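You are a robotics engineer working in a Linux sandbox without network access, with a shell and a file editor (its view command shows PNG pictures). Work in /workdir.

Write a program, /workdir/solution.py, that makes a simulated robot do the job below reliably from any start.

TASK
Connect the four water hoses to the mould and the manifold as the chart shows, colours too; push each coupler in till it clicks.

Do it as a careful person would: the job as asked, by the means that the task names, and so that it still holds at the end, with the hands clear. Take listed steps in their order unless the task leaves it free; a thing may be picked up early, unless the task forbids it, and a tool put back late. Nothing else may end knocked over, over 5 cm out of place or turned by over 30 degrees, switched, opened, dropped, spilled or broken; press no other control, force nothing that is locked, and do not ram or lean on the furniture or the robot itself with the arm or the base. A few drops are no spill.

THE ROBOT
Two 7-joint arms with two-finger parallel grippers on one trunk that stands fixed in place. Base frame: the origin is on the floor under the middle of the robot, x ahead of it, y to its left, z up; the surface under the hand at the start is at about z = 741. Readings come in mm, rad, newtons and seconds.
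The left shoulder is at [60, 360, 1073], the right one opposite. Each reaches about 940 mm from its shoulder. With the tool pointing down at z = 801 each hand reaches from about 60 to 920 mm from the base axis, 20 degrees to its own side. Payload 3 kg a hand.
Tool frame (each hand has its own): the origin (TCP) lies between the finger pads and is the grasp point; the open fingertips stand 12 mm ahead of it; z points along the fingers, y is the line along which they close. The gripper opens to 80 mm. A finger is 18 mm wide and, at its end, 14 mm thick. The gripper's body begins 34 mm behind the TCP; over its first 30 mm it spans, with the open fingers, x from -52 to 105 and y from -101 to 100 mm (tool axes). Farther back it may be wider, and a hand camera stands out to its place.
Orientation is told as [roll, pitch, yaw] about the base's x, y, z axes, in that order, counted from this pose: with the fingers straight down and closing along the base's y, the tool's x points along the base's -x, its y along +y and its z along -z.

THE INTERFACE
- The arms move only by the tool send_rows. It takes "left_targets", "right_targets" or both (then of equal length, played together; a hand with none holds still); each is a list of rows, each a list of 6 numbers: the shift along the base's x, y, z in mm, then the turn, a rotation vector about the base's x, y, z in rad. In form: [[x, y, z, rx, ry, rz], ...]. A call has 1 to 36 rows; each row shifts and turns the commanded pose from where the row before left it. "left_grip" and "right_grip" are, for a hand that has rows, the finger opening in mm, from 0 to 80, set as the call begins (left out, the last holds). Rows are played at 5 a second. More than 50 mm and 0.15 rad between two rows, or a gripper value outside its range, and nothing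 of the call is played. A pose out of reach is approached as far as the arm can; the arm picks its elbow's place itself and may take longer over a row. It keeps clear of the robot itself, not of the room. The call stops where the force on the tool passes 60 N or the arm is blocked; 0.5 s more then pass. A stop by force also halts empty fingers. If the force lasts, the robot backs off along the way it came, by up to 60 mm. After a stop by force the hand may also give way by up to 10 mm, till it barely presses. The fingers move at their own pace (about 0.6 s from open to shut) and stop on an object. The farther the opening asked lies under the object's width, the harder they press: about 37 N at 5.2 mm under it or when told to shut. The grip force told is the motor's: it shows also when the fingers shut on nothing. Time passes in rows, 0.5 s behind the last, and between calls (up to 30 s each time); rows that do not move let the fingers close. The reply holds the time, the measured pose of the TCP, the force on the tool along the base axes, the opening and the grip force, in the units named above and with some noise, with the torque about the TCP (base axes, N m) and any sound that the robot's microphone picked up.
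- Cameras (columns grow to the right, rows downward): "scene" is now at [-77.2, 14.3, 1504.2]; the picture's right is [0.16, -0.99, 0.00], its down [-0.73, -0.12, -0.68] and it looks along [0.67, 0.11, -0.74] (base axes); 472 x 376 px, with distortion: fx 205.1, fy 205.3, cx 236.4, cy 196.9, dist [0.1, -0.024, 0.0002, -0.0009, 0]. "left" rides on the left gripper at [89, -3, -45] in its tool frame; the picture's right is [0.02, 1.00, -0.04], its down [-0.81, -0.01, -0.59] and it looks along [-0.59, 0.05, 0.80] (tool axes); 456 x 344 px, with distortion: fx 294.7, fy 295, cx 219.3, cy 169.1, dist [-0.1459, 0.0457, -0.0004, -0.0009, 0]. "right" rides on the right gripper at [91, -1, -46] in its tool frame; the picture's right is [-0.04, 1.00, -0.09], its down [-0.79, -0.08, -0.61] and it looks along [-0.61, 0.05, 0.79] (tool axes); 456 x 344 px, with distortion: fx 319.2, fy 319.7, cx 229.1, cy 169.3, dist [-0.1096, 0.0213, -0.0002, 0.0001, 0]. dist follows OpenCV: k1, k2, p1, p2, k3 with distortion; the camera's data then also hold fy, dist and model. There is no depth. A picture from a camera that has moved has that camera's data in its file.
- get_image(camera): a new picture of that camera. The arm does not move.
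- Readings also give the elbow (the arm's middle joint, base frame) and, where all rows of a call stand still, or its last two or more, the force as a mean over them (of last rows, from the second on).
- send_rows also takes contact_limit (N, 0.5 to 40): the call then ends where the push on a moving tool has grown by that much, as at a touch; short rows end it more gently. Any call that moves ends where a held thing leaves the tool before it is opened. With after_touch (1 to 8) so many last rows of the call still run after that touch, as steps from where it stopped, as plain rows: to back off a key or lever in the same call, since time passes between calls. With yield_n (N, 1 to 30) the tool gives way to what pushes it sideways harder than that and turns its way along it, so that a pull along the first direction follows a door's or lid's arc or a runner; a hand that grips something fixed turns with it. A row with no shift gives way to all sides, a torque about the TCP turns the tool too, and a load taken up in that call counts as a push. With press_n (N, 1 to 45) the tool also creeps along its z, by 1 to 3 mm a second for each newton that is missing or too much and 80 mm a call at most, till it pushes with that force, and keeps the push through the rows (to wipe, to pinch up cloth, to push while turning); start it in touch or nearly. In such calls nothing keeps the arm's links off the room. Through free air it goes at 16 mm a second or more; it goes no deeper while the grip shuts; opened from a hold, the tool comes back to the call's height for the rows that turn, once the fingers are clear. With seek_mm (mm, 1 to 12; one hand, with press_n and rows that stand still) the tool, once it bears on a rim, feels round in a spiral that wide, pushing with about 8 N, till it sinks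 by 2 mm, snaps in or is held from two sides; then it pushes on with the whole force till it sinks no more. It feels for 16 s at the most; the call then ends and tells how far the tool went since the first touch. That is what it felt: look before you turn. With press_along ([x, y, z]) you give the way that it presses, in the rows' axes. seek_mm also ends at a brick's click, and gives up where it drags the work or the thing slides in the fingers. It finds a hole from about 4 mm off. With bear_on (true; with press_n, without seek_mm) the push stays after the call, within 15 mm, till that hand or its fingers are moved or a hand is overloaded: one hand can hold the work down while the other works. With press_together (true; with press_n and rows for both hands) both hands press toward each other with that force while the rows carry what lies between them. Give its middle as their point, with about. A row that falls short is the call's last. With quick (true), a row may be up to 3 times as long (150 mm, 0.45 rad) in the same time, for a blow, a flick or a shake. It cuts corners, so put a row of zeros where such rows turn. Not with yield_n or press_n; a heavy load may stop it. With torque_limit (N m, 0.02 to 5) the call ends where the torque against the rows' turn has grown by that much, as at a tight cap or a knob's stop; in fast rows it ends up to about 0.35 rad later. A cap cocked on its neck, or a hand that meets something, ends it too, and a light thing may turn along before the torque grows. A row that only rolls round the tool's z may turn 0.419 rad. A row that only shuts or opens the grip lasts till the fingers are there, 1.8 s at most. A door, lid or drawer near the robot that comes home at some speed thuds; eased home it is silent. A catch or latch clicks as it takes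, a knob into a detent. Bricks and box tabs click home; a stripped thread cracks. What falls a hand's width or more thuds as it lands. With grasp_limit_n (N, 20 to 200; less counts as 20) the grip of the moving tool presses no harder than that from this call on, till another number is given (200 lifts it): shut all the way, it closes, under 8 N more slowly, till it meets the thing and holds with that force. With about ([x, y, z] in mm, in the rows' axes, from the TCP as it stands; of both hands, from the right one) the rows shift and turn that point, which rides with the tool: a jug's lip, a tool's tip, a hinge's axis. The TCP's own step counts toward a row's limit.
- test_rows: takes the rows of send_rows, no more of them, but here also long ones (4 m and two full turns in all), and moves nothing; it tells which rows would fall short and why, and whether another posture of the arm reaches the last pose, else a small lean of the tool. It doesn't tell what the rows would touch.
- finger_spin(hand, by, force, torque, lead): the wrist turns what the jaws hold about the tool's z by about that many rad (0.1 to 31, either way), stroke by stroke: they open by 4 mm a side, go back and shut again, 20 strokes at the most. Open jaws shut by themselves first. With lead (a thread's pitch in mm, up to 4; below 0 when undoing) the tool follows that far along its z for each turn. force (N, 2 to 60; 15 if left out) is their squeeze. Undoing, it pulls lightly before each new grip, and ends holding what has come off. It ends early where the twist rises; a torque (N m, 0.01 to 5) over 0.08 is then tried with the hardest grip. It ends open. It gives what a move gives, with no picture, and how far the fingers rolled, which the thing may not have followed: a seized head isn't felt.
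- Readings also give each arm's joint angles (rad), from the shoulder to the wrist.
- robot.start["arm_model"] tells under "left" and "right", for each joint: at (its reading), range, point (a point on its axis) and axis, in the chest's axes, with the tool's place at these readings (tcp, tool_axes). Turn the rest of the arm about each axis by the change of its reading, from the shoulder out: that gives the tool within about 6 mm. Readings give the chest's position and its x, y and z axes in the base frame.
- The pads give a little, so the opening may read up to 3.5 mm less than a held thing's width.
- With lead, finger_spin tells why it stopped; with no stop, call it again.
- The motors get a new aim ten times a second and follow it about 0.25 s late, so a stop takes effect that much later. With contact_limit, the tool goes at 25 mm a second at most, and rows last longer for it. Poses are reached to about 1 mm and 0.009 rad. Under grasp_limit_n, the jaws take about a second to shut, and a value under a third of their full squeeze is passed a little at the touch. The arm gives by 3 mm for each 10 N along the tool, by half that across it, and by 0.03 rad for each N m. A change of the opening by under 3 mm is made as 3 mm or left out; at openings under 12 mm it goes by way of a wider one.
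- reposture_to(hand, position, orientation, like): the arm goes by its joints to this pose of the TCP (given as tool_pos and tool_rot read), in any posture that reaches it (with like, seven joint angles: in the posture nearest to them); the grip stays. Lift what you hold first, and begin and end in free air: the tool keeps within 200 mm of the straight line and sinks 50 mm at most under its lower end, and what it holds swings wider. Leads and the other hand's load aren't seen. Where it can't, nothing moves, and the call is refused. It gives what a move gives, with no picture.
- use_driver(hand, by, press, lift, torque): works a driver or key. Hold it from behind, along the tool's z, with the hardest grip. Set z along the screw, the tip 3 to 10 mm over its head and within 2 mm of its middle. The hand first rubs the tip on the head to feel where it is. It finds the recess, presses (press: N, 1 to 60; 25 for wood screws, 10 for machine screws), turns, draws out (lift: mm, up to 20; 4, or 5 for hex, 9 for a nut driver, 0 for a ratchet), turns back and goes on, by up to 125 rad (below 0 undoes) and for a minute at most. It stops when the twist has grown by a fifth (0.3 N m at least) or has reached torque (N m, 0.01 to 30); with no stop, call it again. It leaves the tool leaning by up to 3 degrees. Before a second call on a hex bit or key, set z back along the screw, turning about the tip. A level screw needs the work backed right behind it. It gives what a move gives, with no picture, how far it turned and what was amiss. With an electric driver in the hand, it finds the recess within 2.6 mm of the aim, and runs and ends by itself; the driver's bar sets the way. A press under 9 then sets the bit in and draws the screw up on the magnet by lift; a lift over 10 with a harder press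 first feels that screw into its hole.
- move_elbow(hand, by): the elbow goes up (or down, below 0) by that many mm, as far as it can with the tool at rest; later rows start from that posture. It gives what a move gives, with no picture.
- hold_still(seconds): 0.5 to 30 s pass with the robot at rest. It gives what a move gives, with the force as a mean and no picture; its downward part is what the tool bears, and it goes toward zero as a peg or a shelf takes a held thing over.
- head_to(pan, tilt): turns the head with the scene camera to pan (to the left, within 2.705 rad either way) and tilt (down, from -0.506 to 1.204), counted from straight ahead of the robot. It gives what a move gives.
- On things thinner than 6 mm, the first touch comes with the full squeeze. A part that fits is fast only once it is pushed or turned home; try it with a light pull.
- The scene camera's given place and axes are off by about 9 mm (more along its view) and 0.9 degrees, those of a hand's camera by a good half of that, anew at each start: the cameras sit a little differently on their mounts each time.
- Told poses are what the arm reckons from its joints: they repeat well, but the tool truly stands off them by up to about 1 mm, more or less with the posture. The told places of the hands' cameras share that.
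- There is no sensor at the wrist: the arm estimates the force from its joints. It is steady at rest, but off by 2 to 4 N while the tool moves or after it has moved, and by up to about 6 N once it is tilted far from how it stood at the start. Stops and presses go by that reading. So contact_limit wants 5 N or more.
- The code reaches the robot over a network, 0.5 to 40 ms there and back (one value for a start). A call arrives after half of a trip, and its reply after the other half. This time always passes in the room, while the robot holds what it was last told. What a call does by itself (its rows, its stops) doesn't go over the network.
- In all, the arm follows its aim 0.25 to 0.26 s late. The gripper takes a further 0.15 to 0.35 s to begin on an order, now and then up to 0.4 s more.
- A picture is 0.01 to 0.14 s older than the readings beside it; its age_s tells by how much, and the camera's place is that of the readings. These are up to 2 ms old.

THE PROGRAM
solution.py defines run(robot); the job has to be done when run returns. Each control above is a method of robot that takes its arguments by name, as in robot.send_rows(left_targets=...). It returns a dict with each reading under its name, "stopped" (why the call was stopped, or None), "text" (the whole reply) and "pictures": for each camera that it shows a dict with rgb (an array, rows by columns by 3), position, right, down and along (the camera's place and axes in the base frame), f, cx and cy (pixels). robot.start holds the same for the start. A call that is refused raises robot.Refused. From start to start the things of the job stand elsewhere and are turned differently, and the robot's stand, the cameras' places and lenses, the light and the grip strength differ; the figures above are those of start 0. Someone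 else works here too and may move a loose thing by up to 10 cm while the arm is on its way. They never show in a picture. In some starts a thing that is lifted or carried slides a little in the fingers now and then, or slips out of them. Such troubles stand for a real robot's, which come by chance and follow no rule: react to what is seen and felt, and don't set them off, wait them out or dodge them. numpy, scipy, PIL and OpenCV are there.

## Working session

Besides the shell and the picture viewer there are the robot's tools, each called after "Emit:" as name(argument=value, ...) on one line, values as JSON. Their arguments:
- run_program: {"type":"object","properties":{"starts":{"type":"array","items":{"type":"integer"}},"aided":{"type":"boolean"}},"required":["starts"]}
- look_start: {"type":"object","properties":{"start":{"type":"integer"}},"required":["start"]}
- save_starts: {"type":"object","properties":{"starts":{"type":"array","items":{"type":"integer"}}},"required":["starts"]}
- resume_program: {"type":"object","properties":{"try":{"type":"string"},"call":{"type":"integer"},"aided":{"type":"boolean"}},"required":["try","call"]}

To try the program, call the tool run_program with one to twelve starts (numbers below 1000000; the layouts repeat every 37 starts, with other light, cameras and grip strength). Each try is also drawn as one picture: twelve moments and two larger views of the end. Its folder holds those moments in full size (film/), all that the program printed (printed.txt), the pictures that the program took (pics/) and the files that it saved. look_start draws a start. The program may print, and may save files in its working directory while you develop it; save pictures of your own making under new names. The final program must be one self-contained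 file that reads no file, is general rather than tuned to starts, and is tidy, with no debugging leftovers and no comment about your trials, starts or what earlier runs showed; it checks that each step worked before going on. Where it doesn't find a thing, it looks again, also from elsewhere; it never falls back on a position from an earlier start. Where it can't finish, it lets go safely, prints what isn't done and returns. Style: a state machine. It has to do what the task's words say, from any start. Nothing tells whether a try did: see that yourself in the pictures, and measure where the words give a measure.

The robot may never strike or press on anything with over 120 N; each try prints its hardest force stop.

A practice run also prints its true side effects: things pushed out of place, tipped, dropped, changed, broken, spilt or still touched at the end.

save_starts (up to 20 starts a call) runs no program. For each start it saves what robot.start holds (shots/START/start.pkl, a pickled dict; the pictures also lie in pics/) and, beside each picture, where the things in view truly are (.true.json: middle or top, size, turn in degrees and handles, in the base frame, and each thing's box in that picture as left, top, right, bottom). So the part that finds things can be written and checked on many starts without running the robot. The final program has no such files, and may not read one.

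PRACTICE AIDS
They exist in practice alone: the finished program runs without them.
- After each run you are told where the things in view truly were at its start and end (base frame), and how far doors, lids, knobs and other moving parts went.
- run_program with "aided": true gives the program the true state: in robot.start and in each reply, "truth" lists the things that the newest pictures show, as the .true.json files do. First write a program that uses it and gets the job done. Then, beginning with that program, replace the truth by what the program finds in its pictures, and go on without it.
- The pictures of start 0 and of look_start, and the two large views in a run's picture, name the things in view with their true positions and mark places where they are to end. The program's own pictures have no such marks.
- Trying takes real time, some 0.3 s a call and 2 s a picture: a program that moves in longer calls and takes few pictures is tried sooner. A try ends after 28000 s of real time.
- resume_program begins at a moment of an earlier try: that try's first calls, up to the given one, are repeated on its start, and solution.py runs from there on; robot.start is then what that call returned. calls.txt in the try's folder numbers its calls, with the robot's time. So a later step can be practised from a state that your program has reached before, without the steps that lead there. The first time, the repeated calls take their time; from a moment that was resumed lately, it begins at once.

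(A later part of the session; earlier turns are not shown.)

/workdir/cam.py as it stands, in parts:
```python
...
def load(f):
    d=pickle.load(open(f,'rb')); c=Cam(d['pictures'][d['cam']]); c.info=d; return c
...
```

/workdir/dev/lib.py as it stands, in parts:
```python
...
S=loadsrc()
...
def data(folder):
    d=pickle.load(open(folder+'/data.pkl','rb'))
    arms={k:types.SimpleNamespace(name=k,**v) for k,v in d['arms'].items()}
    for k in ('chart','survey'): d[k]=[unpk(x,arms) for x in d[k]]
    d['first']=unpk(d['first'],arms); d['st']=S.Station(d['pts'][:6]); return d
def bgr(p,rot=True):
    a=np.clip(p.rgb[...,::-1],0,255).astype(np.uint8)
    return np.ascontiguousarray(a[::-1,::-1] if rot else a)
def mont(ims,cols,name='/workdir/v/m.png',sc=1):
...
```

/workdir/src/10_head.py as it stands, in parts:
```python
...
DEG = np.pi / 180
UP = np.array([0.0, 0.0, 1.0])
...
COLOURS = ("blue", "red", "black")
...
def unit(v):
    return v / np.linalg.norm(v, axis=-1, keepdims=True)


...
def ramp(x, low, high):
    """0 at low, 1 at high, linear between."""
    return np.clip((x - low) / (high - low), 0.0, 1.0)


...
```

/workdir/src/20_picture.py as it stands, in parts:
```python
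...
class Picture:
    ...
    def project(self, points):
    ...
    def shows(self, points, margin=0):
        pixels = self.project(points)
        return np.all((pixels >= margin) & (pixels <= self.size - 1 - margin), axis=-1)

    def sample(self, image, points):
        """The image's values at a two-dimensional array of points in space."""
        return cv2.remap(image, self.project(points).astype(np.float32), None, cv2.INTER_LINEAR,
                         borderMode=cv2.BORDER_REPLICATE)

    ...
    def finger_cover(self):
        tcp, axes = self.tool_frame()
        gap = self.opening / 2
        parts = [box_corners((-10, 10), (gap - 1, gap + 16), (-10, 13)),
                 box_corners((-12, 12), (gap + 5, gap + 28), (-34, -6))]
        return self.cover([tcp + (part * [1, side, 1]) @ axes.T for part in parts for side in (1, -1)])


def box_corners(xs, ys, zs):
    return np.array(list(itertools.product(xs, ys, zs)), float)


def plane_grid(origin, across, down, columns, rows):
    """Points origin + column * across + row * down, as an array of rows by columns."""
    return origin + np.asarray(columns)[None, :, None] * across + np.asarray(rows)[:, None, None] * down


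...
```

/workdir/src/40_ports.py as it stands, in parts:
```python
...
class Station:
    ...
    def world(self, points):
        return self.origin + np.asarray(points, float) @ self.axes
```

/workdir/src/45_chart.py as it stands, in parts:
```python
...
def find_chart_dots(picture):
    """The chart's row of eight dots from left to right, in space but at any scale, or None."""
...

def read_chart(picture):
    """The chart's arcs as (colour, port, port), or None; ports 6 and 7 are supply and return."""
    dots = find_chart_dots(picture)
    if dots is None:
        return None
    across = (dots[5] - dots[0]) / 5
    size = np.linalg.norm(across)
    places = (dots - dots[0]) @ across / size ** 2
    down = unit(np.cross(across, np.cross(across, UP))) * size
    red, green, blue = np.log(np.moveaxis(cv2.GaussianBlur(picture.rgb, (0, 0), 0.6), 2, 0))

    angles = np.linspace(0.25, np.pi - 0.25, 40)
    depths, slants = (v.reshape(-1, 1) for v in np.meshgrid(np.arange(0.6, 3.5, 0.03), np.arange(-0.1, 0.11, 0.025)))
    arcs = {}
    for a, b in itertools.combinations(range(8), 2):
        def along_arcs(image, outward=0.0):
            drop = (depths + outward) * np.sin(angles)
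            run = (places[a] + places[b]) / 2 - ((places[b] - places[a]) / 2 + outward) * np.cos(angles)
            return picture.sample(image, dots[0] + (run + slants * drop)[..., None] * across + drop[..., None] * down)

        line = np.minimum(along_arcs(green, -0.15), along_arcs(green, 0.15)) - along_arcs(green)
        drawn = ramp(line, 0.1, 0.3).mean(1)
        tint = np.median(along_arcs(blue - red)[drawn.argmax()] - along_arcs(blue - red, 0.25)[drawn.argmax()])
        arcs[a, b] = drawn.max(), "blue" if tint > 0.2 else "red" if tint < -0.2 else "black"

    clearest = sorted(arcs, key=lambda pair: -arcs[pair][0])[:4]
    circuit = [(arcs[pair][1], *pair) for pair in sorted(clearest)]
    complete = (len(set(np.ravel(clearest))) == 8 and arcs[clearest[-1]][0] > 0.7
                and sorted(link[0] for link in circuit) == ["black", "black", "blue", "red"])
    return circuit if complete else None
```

View /workdir/v/m.png

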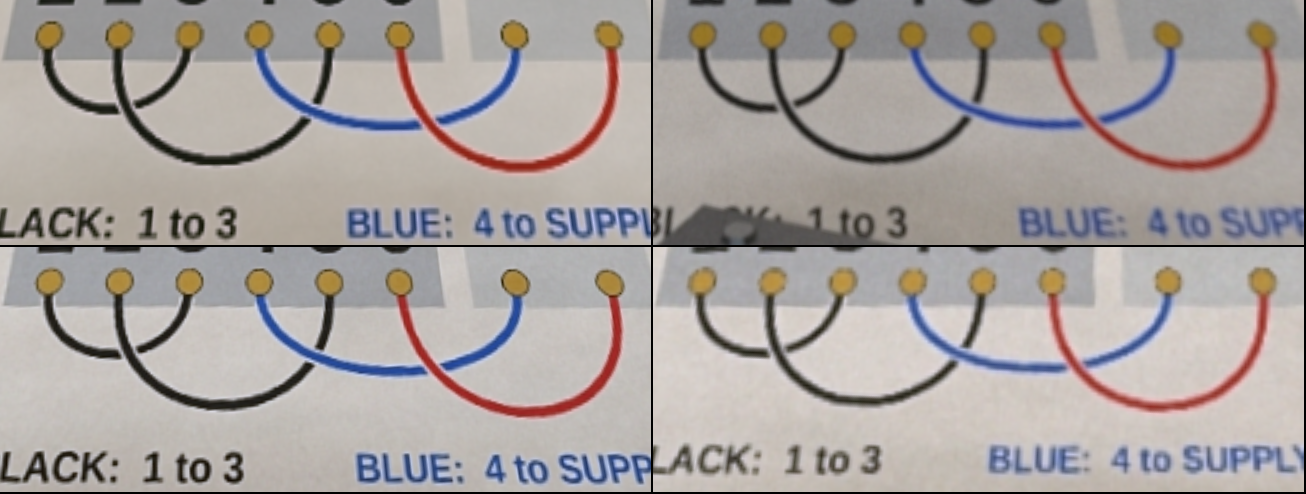

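```bash
cd /workdir && python - <<'E'
f='src/45_chart.py'; s=open(f).read()
old=s[s.index("def read_chart"):]
new='''def read_chart(picture):
    """The chart's arcs as (colour, port, port), or None; ports 6 and 7 are supply and return."""
    dots = find_chart_dots(picture)
    if dots is None:
        return None
    across = (dots[5] - dots[0]) / 5
    places = (dots - dots[0]) @ across / (across @ across)
    forward = unit(np.cross(across, UP)) * np.linalg.norm(across)
    depths, leans = (v.reshape(-1, 1) for v in np.meshgrid(np.arange(0.5, 3.3, 0.035), np.arange(0, 31, 3) * DEG))
    down = (np.cos(leans) * np.cross(unit(across), forward) + np.sin(leans) * forward)[:, None]
    angles = np.linspace(0.2, np.pi - 0.2, 40)
    light = np.log(cv2.GaussianBlur(picture.rgb, (0, 0), 0.6))

    def along_arcs(a, b, outward):
        drop = 0.12 + (depths + outward) * np.sin(angles)
        run = (places[a] + places[b]) / 2 - ((places[b] - places[a]) / 2 + outward) * np.cos(angles)
        return picture.sample(light, dots[0] + run[:, None] * across + drop[..., None] * down)

    drawn = {}
    for a, b in itertools.combinations(range(8), 2):
        ink = np.minimum(along_arcs(a, b, -0.17), along_arcs(a, b, 0.17)) - along_arcs(a, b, 0.0)
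        tint = (ink[..., 0] - ink[..., 2]) / np.maximum(ink.max(2), 0.05)
        for colour, fits in zip(COLOURS, (tint > 0.25, tint < -0.25, np.abs(tint) <= 0.25)):
            drawn[colour, a, b] = (ramp(ink[..., 1], 0.1, 0.3) * fits).mean(1).max()

    clearest = sorted(drawn, key=drawn.get, reverse=True)[:20]
    circuits = [links for links in itertools.combinations(clearest, 4)
                if len({port for link in links for port in link[1:]}) == 8]
    circuit = max(circuits, key=lambda links: sum(map(drawn.get, links)), default=None)
    return sorted(circuit) if circuit and min(map(drawn.get, circuit)) > 0.65 else None


'''
s=s.replace(old,new); open(f,'w').write(s)
E
cat > /tmp/a.py <<'E'
import sys,time; sys.path.insert(0,'/workdir/dev')
from lib import *
src=open('/workdir/src/45_chart.py').read().replace('    return sorted(circuit) if','    print([round(float(drawn[p]),2) for p in circuit],[round(float(sum(map(drawn.get,c))),2) for c in sorted(circuits,key=lambda l:-sum(map(drawn.get,l)))[:2]],end=" ")\n    return sorted(circuit) if')
exec(src,S.__dict__)
for f in sorted(glob.glob('/workdir/runs/0*/data.pkl')):
    d=data(f[:-9])
    for p in d['chart']:
        t=time.time(); r=S.read_chart(p); print(r==[('black',0,2),('black',1,4),('blue',3,6),('red',5,7)],round(time.time()-t,2))
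E
python /tmp/a.py
```

```text
[0.99, 0.94, 0.93, 0.91] [3.77, 3.11] True 0.3
[1.0, 0.95, 0.93, 0.92] [3.79, 3.14] True 0.29
[0.98, 0.93, 0.93, 0.9] [3.73, 3.11] True 0.22
[0.99, 0.95, 0.94, 0.93] [3.8, 3.15] True 0.24
[1.0, 0.95, 0.94, 0.93] [3.82, 3.26] True 0.2
[1.0, 0.95, 0.94, 0.93] [3.82, 3.27] True 0.21
[0.99, 0.93, 0.93, 0.93] [3.77, 3.29] True 0.2
[1.0, 0.94, 0.94, 0.93] [3.8, 3.37] True 0.22
[1.0, 0.95, 0.95, 0.93] [3.83, 3.28] True 0.26
[1.0, 0.95, 0.94, 0.93] [3.82, 3.3] True 0.21
[1.0, 0.94, 0.93, 0.93] [3.79, 3.35] True 0.2
[1.0, 0.95, 0.93, 0.93] [3.8, 3.4] True 0.19
[1.0, 0.95, 0.93, 0.92] [3.8, 3.14] True 0.22
[1.0, 0.95, 0.95, 0.92] [3.82, 3.16] True 0.21
[1.0, 0.95, 0.95, 0.92] [3.82, 3.25] True 0.21
[1.0, 0.95, 0.95, 0.93] [3.82, 3.25] True 0.22
[1.0, 0.95, 0.95, 0.92] [3.81, 3.17] True 0.22
[1.0, 0.95, 0.95, 0.93] [3.83, 3.18] True 0.21
[1.0, 0.95, 0.93, 0.93] [3.81, 3.25] True 0.21
[1.0, 0.95, 0.93, 0.93] [3.81, 3.23] True 0.22
[1.0, 0.95, 0.93, 0.93] [3.8, 3.36] True 0.22
[1.0, 0.95, 0.95, 0.93] [3.82, 3.37] True 0.23
[0.99, 0.95, 0.94, 0.92] [3.79, 3.14] True 0.21
[1.0, 0.95, 0.94, 0.93] [3.82, 3.17] True 0.23
[1.0, 0.95, 0.95, 0.93] [3.83, 3.22] True 0.22
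[1.0, 0.95, 0.95, 0.93] [3.82, 3.22] True 0.21
```

```bash
cd /workdir && sed -i 's/circuit)) > 0.65 else/circuit)) > 0.8 else/' src/45_chart.py && cat > /tmp/b.py <<'E'
import sys,time; sys.path.insert(0,'/workdir/dev')
from lib import *
ims=[]
for f in ['009_start0','009_start14']+[f'010_start{s}' for s in (1,2,3,4,5,7,8,9,10,11,12)][:10]:
    d=data('/workdir/runs/'+f); st=d['st']
    xs=np.arange(200,-450,-2.75); ys=np.arange(650,-800,-2.75)
    g=S.plane_grid(st.world([0,0,4]),st.left,st.inward,ys,xs)
    best=np.full(g.shape[:2],1e9); im=np.zeros(g.shape)
    for p in d['survey']:
        dist=np.linalg.norm(g-p.centre,axis=2)+1e9*(~p.shows(g))+1e9*p.sample(p.finger_cover(),g)
        m=dist<best; best[m]=dist[m]; im[m]=(p.sample(p.rgb,g)*150/np.median(p.grey))[m]
    im=np.ascontiguousarray(np.clip(im[...,::-1],0,255).astype(np.uint8))
    for x in (0,-100,-200,-300,-400): im[int((200-x)/2.75),::6]=(0,255,255)
    for y in range(-700,700,100): im[::6,int((650-y)/2.75)]=(0,255,255)
    cv2.putText(im,f[4:]+' '+str(st.origin[:2].round())+' %.0f'%(st.heading/S.DEG),(4,230),0,0.5,(0,255,255),1)
    ims.append(im)
mont(ims,3)
E
python /tmp/b.py
```

```text
(no output)
```

View /workdir/v/m.png

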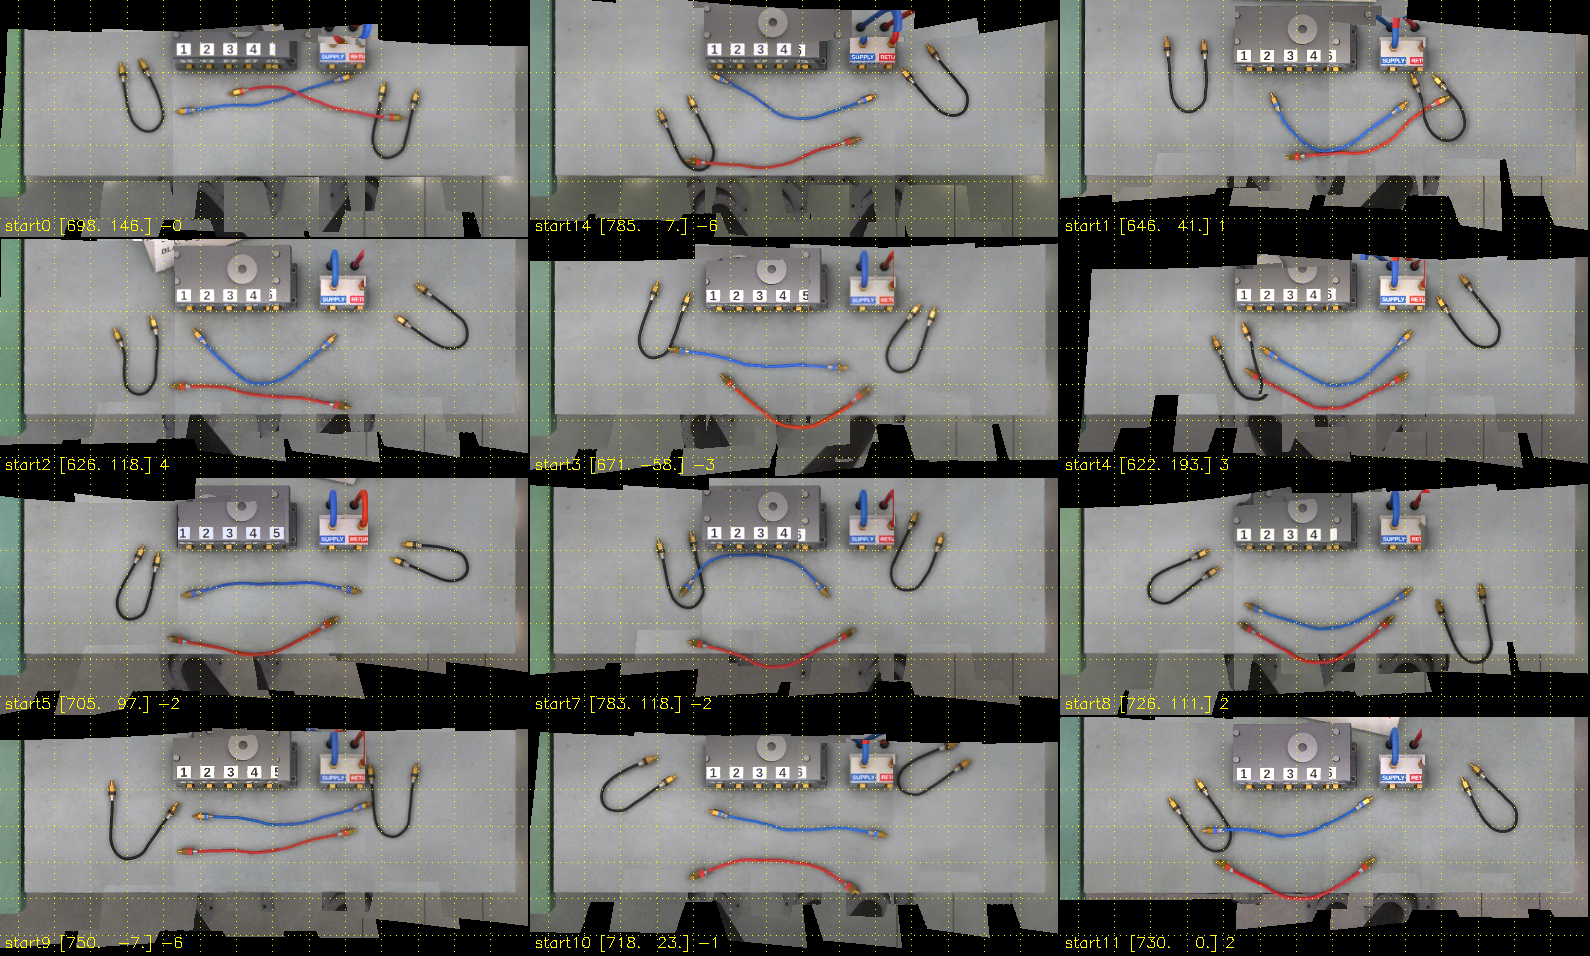

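```bash
cd /workdir && cat cam.py && ls runs/008_start0 && cat runs/008_start0/printed.txt | head -40 && python -c "
import json;print(json.dumps(json.load(open('shots/1/pics/000_scene.true.json')))[:1500])"
```

```text
import numpy as np, cv2, pickle
from base import *
class Cam:
    def __init__(s,p):
        s.rgb=p['rgb']; s.C=np.array(p['position'],float); M=np.array([p['right'],p['down'],p['along']],float)
        u,_,vt=np.linalg.svd(M); s.M=u@vt
        s.K=np.array([[p['f'],0,p['cx']],[0,p.get('fy',p['f']),p['cy']],[0,0,1.]]); s.d=np.array(p.get('dist',np.zeros(5)),float)
    def ray(s,uv):
        uv=np.array(uv,float).reshape(-1,1,2)
        n=cv2.undistortPointsIter(uv,s.K,s.d,None,None,(3,30,1e-9)).reshape(-1,2)
        r=np.c_[n,np.ones(len(n))]@s.M
        return r/np.linalg.norm(r,axis=1,keepdims=True)
    def proj(s,P):
        q=(np.array(P,float).reshape(-1,3)-s.C)@s.M.T
        return cv2.projectPoints(q,np.zeros(3),np.zeros(3),s.K,s.d)[0].reshape(-1,2)
    def plane(s,uv,z):
        r=s.ray(uv); return s.C+r*((z-s.C[2])/r[:,2:3])
def load(f):
    d=pickle.load(open(f,'rb')); c=Cam(d['pictures'][d['cam']]); c.info=d; return c
def tri(obs):
    A=np.zeros((3,3));b=np.zeros(3)
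    for c,uv in obs:
        r=c.ray(uv)[0];P=np.eye(3)-np.outer(r,r);A+=P;b+=P@c.C
    X=np.linalg.solve(A,b)
    return X.round(1),[np.round(c.proj(X)[0]-uv,1).tolist() for c,uv in obs]
def rect(c,O,U,V,ur,vr,res):
    u=np.arange(ur[0],ur[1],res); v=np.arange(vr[0],vr[1],res)
    P=np.array(O,float)+u[None,:,None]*np.array(U,float)+v[:,None,None]*np.array(V,float)
    m=c.proj(P.reshape(-1,3)).reshape(len(v),len(u),2).astype(np.float32)
    return cv2.remap(c.rgb,m,None,cv2.INTER_CUBIC)
def fix(c,t,r):
    dR=Rot.from_rotvec(np.radians(r)).as_matrix(); c.C=c.C+c.M.T@np.array(t); c.M=dR@c.M; return c
CAL0={'left':([-2.5,2.8,4.1],[.39,-.05,-.34]),'right':([2.7,2.7,.3],[.54,.64,.28])}
def load0(f):
    c=load(f); return fix(c,*CAL0[c.info['cam']])
def grid(a,ur,vr,res,step=20):
    a=np.ascontiguousarray((255*(a/255.)**0.7).astype(np.uint8)); b=a.copy()
    for u in range(int(np.ceil(ur[0]/step))*step,int(ur[1]),step):
        x=int((u-ur[0])/res); cv2.line(b,(x,0),(x,9999),(255,255,0),1); cv2.putText(a,str(u),(x+1,12),0,.4,(255,0,0))
    for v in range(int(np.ceil(vr[0]/step))*step,int(vr[1]),step):
        y=int((v-vr[0])/res); cv2.line(b,(0,y),(9999,y),(255,255,0),1); cv2.putText(a,str(v),(0,y-1),0,.4,(255,0,0))
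    return cv2.addWeighted(a,.7,b,.3,0)
calls.txt
film
film.png
p001_left.pkl
p002_left.pkl
p003_left.pkl
p004_left.pkl
p005_left.pkl
p006_left.pkl
p007_left.pkl
p008_left.pkl
p009_left.pkl
p010_left.pkl
p011_left.pkl
p012_left.pkl
p013_left.pkl
p014_left.pkl
p015_left.pkl
p016_left.pkl
p017_left.pkl
p018_left.pkl
p019_left.pkl
p020_left.pkl
p021_left.pkl
p022_left.pkl
pics
printed.txt
solution.py
shut 7.4 [595.8, 285.3, 756.5] [0.0, 0.429, -1.447] F [0.1, -0.2, 0.4] T [0.21, 0.14, -0.06] w 18.9 [] {}
(0, 0) [-33.4   0.3   7. ] [-22.9   0.    6.5] [-0.2, 0.8, -5.7]
(1, 0) [-32.6   1.6   7.4] [-23.3   0.4   6.4] [0.0, -2.3, -3.3]
(-1, 0) [-32.4  -1.5   7.3] [-22.7  -0.2   6.4] [-1.3, 2.3, -3.7]
(2, 0) [-33.5   1.6   7.2] [-24.5   0.5   6.4] [0.0, -3.3, -4.2]
(-2, 0) [-33.5  -1.9   7.7] [-28.4  -1.7   6.7] [0.2, 1.0, -2.2]
(3, 0) [-32.8   2.8   7.8] [-28.7   3.7   6.7] [0.1, 0.9, -3.2]
(-3, 0) [-32.5  -3.5   7.7] [-28.9  -3.2   6.5] [0.8, 1.0, -2.1]
(0, 1) [-33.3   0.6   7.7] [-23.6   0.4   6.7] [1.2, 1.1, -4.7]
(0, -1) [-33.    0.7   5.4] [-23.1   0.5   5.9] [0.6, -0.2, -2.8]
(0, 2) [-33.1   0.1   9.9] [-28.7  -0.1   8.7] [0.2, 0.0, -1.6]
(0, -2) [-32.6   0.2   4.6] [-22.4   0.    5.9] [0.6, 2.1, -2.3]
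(0, 3) [-33.   -0.1   9.6] [-28.5  -0.1   8.8] [-2.1, 1.0, -2.5]
(0, -3) [-32.5   0.3   4.2] [-22.6   0.1   5.4] [0.4, -0.2, 1.2]
pre 78.6 [664.9, 122.7, 799.4] [-0.002, 0.435, 3.138] F [1.8, 1.3, -1.9] T [0.0, 0.06, -0.09] w 18.9 [] {}
   [('blue', [669.0, 123.0, 793.0], -90.0, 91)]
push 79.8 [668.5, 122.3, 799.9] [-0.002, 0.433, 3.138] F [0.6, 0.2, -2.4] T [0.1, -0.04, -0.01] w 18.9 [] {}
push 80.9 [670.8, 122.9, 799.6] [-0.002, 0.433, 3.138] F [0.0, 0.8, -3.1] T [-0.11, -0.01, -0.19] w 18.9 [] {}
push 82.1 [674.5, 123.0, 798.9] [0.004, 0.438, -3.142] F [0.1, 0.8, -4.6] T [0.18, 0.05, 0.07] w 18.9 [] {}
push 83.2 [677.2, 122.9, 798.9] [0.004, 0.438, -3.142] F [0.5, 0.5, -3.1] T [0.03, 0.19, -0.07] w 18.9 [] {}
push 84.3 [680.6, 123.0, 798.7] [0.005, 0.438, -3.142] F [0.2, 0.1, -2.7] T [0.05, -0.03, -0.03] w 18.9 [] {}
push 85.5 [682.1, 122.8, 798.9] [0.004, 0.436, 3.142] F [-2.9, 3.0, -3.1] T [-0.09, 0.0, -0.08] w 18.9 [] {}
push 86.6 [683.5, 123.3, 798.9] [0.002, 0.43, 3.14] F [-8.2, 4.8, -2.8] T [0.04, -0.07, 0.01] w 18.9 ['heard: snap'] {'heard': 'snap'}
push 87.7 [683.5, 123.3, 798.9] [0.002, 0.43, 3.14] F [-18.7, 5.4, 0.0] T [0.07, 0.01, -0.01] w 18.9 [] {}
push 88.8 [683.5, 123.3, 798.9] [0.002, 0.43, 3.14] F [-28.3, 8.3, 2.0] T [0.06, -0.02, 0.03] w 18.9 [] {}
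push 90.0 [683.5, 123.3, 798.9] [0.002, 0.428, 3.138] F [-37.2, 9.5, 3.5] T [0.06, -0.06, 0.06] w 18.9 [] {}
push 91.1 [683.5, 123.3, 798.9] [0.0, 0.428, 3.138] F [-46.9, 12.6, 5.6] T [0.05, -0.1, 0.08] w 18.9 [] {}
   [('blue', [687.0, 123.0, 793.0], -90.0, 90)]
back 92.3 [683.5, 123.3, 798.9] [0.0, 0.428, 3.138] F [-34.1, 9.3, 3.0] T [0.08, -0.02, 0.05] w 18.9 [] {}
back 93.4 [683.5, 123.3, 798.9] [0.0, 0.429, 3.138] F [-22.4, 7.9, 1.1] T [0.1, 0.07, -0.07] w 18.9 [] {}
back 94.5 [683.5, 123.3, 798.9] [0.002, 0.431, 3.138] F [-9.5, 4.3, -0.1] T [0.12, 0.32, -0.19] w 18.9 [] {}
back 95.7 [683.5, 123.4, 798.9] [0.002, 0.433, 3.138] F [4.2, 0.5, -5.0] T [0.01, 0.09, -0.06] w 18.9 [] {}
back 96.8 [678.3, 122.8, 798.9] [0.005, 0.438, -3.141] F [0.6, 0.2, -4.3] T [0.14, 0.09, 0.01] w 18.9 ['heard: pop'] {'heard': 'pop'}
back 97.9 [674.8, 123.0, 798.8] [0.004, 0.44, -3.14] F [2.4, 1.3, -4.7] T [0.19, 0.12, 0.06] w 18.9 [] {}
back 99.0 [670.2, 122.8, 800.2] [0.005, 0.442, 3.141] F [2.8, 0.0, -3.0] T [0.03, 0.14, -0.02] w 18.9 [] {}
back 100.2 [666.5, 122.5, 799.9] [0.004, 0.441, -3.142] F [1.8, 0.8, -1.5] T [0.06, 0.03, -0.2] w 18.9 [] {}
back 101.3 [662.5, 123.2, 799.3] [0.004, 0.441, -3.142] F [1.5, -0.4, -1.2] T [0.08, 0.17, -0.03] w 18.9 [] {}
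back 102.4 [658.1, 122.8, 799.8] [0.004, 0.441, -3.142] F [2.1, 1.8, -2.0] T [-0.05, 0.04, -0.2] w 18.9 [] {}
back 103.6 [654.3, 122.4, 799.7] [0.005, 0.441, -3.142] F [1.7, 0.5, -1.4] T [0.1, -0.01, -0.1] w 18.9 [] {}
back 104.7 [650.2, 123.3, 800.4] [0.004, 0.441, -3.142] F [2.3, -0.1, -2.6] T [0.22, 0.07, -0.04] w 18.9 [] {}
{"time_s": 0.0, "things": [{"name": "blue water hose", "centre": [479.0, -59.0, 747.0], "corners": [[541.0, -221.0, 751.0], [541.0, -221.0, 751.0], [542.0, 89.0, 751.0], [466.0, 33.0, 746.0]], "top_z": 751.0, "box": [203, 197, 278, 224]}, {"name": "blue hose coupler", "centre": [569.0, 102.0, 751.0], "size": [20.0, 17.0, 51.0], "yaw": -65.0, "tilt": 90, "foot_top_z": [742.0, 760.0], "box": [198, 193, 205, 204]}, {"name": "blue hose coupler", "centre": [559.0, -245.0, 751.0], "size": [20.0, 17.0, 51.0], "yaw": -142.0, "tilt": 90, "foot_top_z": [742.0, 760.0], "box": [277, 191, 287, 200]}, {"name": "red water hose", "centre": [467.0, -170.0, 747.0], "corners": [[564.0, -332.0, 751.0], [564.0, -332.0, 751.0], [422.0, 13.0, 751.0], [422.0, 13.0, 751.0]], "top_z": 751.0, "box": [224, 192, 303, 227]}, {"name": "red hose coupler", "centre": [418.0, 42.0, 751.0], "size": [20.0, 17.0, 51.0], "yaw": 6.0, "tilt": 90, "foot_top_z": [742.0, 760.0], "box": [210, 224, 225, 230]}, {"name": "red hose coupler", "centre": [578.0, -359.0, 751.0], "size": [20.0, 17.0, 51.0], "yaw": -152.0, "tilt": 90, "foot_top_z": [742.0, 760.0], "box": [302, 186, 313, 193]}, {"name": "black water hose", "centre": [602.0, 341.0, 748.0], "corners": [[557.0, 301.0, 747.0], [680.0, 295.0, 751.0], [686.0, 396.0, 751.0], [548.0, 368.0, 747.0]], "top_z": 751.0, "box": [132, 182, 160, 210]}, {"name": "black hose coupler", "centre": [715.0, 399.0, 751.0], "size": [20.0, 17.0, 51.0], "yaw": -83.0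, "tilt": 90, "foot_top_z
```

```bash
cd /workdir && cat > /tmp/b.py <<'E'
import sys,time; sys.path.insert(0,'/workdir/dev')
from lib import *
ims=[]
for f,k,y0,x0 in [('010_start1',1,-370,-70),('010_start4',2,200,-150),('010_start7',2,210,-70),('010_start9',1,-380,-30),('009_start14',3,150,-60)]:
    d=data('/workdir/runs/'+f); st=d['st']; p=d['survey'][k]
    g=S.plane_grid(st.world([x0,y0,8]),st.left,st.inward,np.arange(120,-120,-.8),np.arange(120,-120,-.8))
    ims.append(p.sample(p.rgb,g)[...,::-1])
    back=cv2.morphologyEx(cv2.GaussianBlur(p.grey,(0,0),1),cv2.MORPH_CLOSE,np.ones((21,21)))
    black=S.ramp(p.rgb.max(2)/back,0.65,0.45)*(1-sum(p.maps.values())).clip(0,1)
    m=p.maps['brass'][...,None]*[0,200,255]+p.maps['red'][...,None]*[0,0,255]+p.maps['blue'][...,None]*[255,0,0]+black[...,None]*[255,255,255]
    ims.append(p.sample(m.astype(np.float32),g))
mont(ims[::2]+ims[1::2],5)
E
python /tmp/b.py
```

```text
(no output)
```

View /workdir/v/m.png

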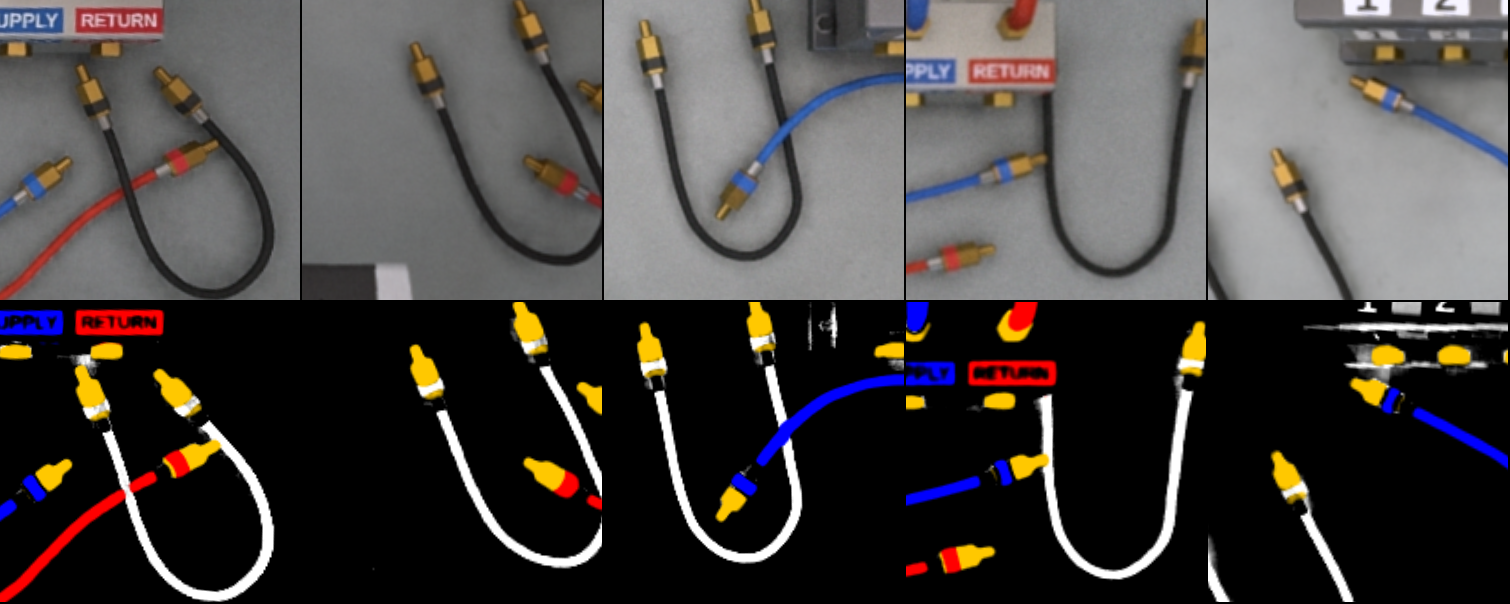

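```bash
cd /workdir && cat > /tmp/b.py <<'E'
import sys,time,itertools; sys.path.insert(0,'/workdir/dev')
from lib import *
ims=[]
B=[((8,126),(-168,168),(0,120)),((8,78),(-355,-225),(0,84)),((0,8),(-130,130),(42,62)),((0,8),(-333,-247),(42,62))]
for f,kind,k,roi in [('010_start5','survey',3,(60,0,400,170)),('010_start5','survey',2,(200,0,456,170)),('010_start5','survey',1,(30,0,370,170)),('010_start5','survey',0,(0,0,256,170)),('010_start5','first',0,(40,20,456,220)),('009_start14','chart',0,(0,0,400,200))]:
    d=data('/workdir/runs/'+f); st=d['st']; p=d[kind] if kind=='first' else d[kind][k]
    sc=780/(roi[2]-roi[0]) if kind!='survey' else 2.3
    im=cv2.resize((255*(bgr(p,False)[roi[1]:roi[3],roi[0]:roi[2]]/255.)**.7).astype(np.uint8),None,fx=sc,fy=sc,interpolation=cv2.INTER_CUBIC)
    for b in B:
        c=S.box_corners(*b)
        for i,j in itertools.combinations(range(8),2):
            if (c[i]!=c[j]).sum()==1:
                u=(p.project(st.world(np.linspace(c[i],c[j],8)))-roi[:2]+.5)*sc
                cv2.polylines(im,[u.astype(np.int32)],False,(0,255,0),1)
    ims.append(im if kind=='survey' else im[::-1,::-1])
mont(ims,2)
E
python /tmp/b.py
```

```text
(no output)
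```

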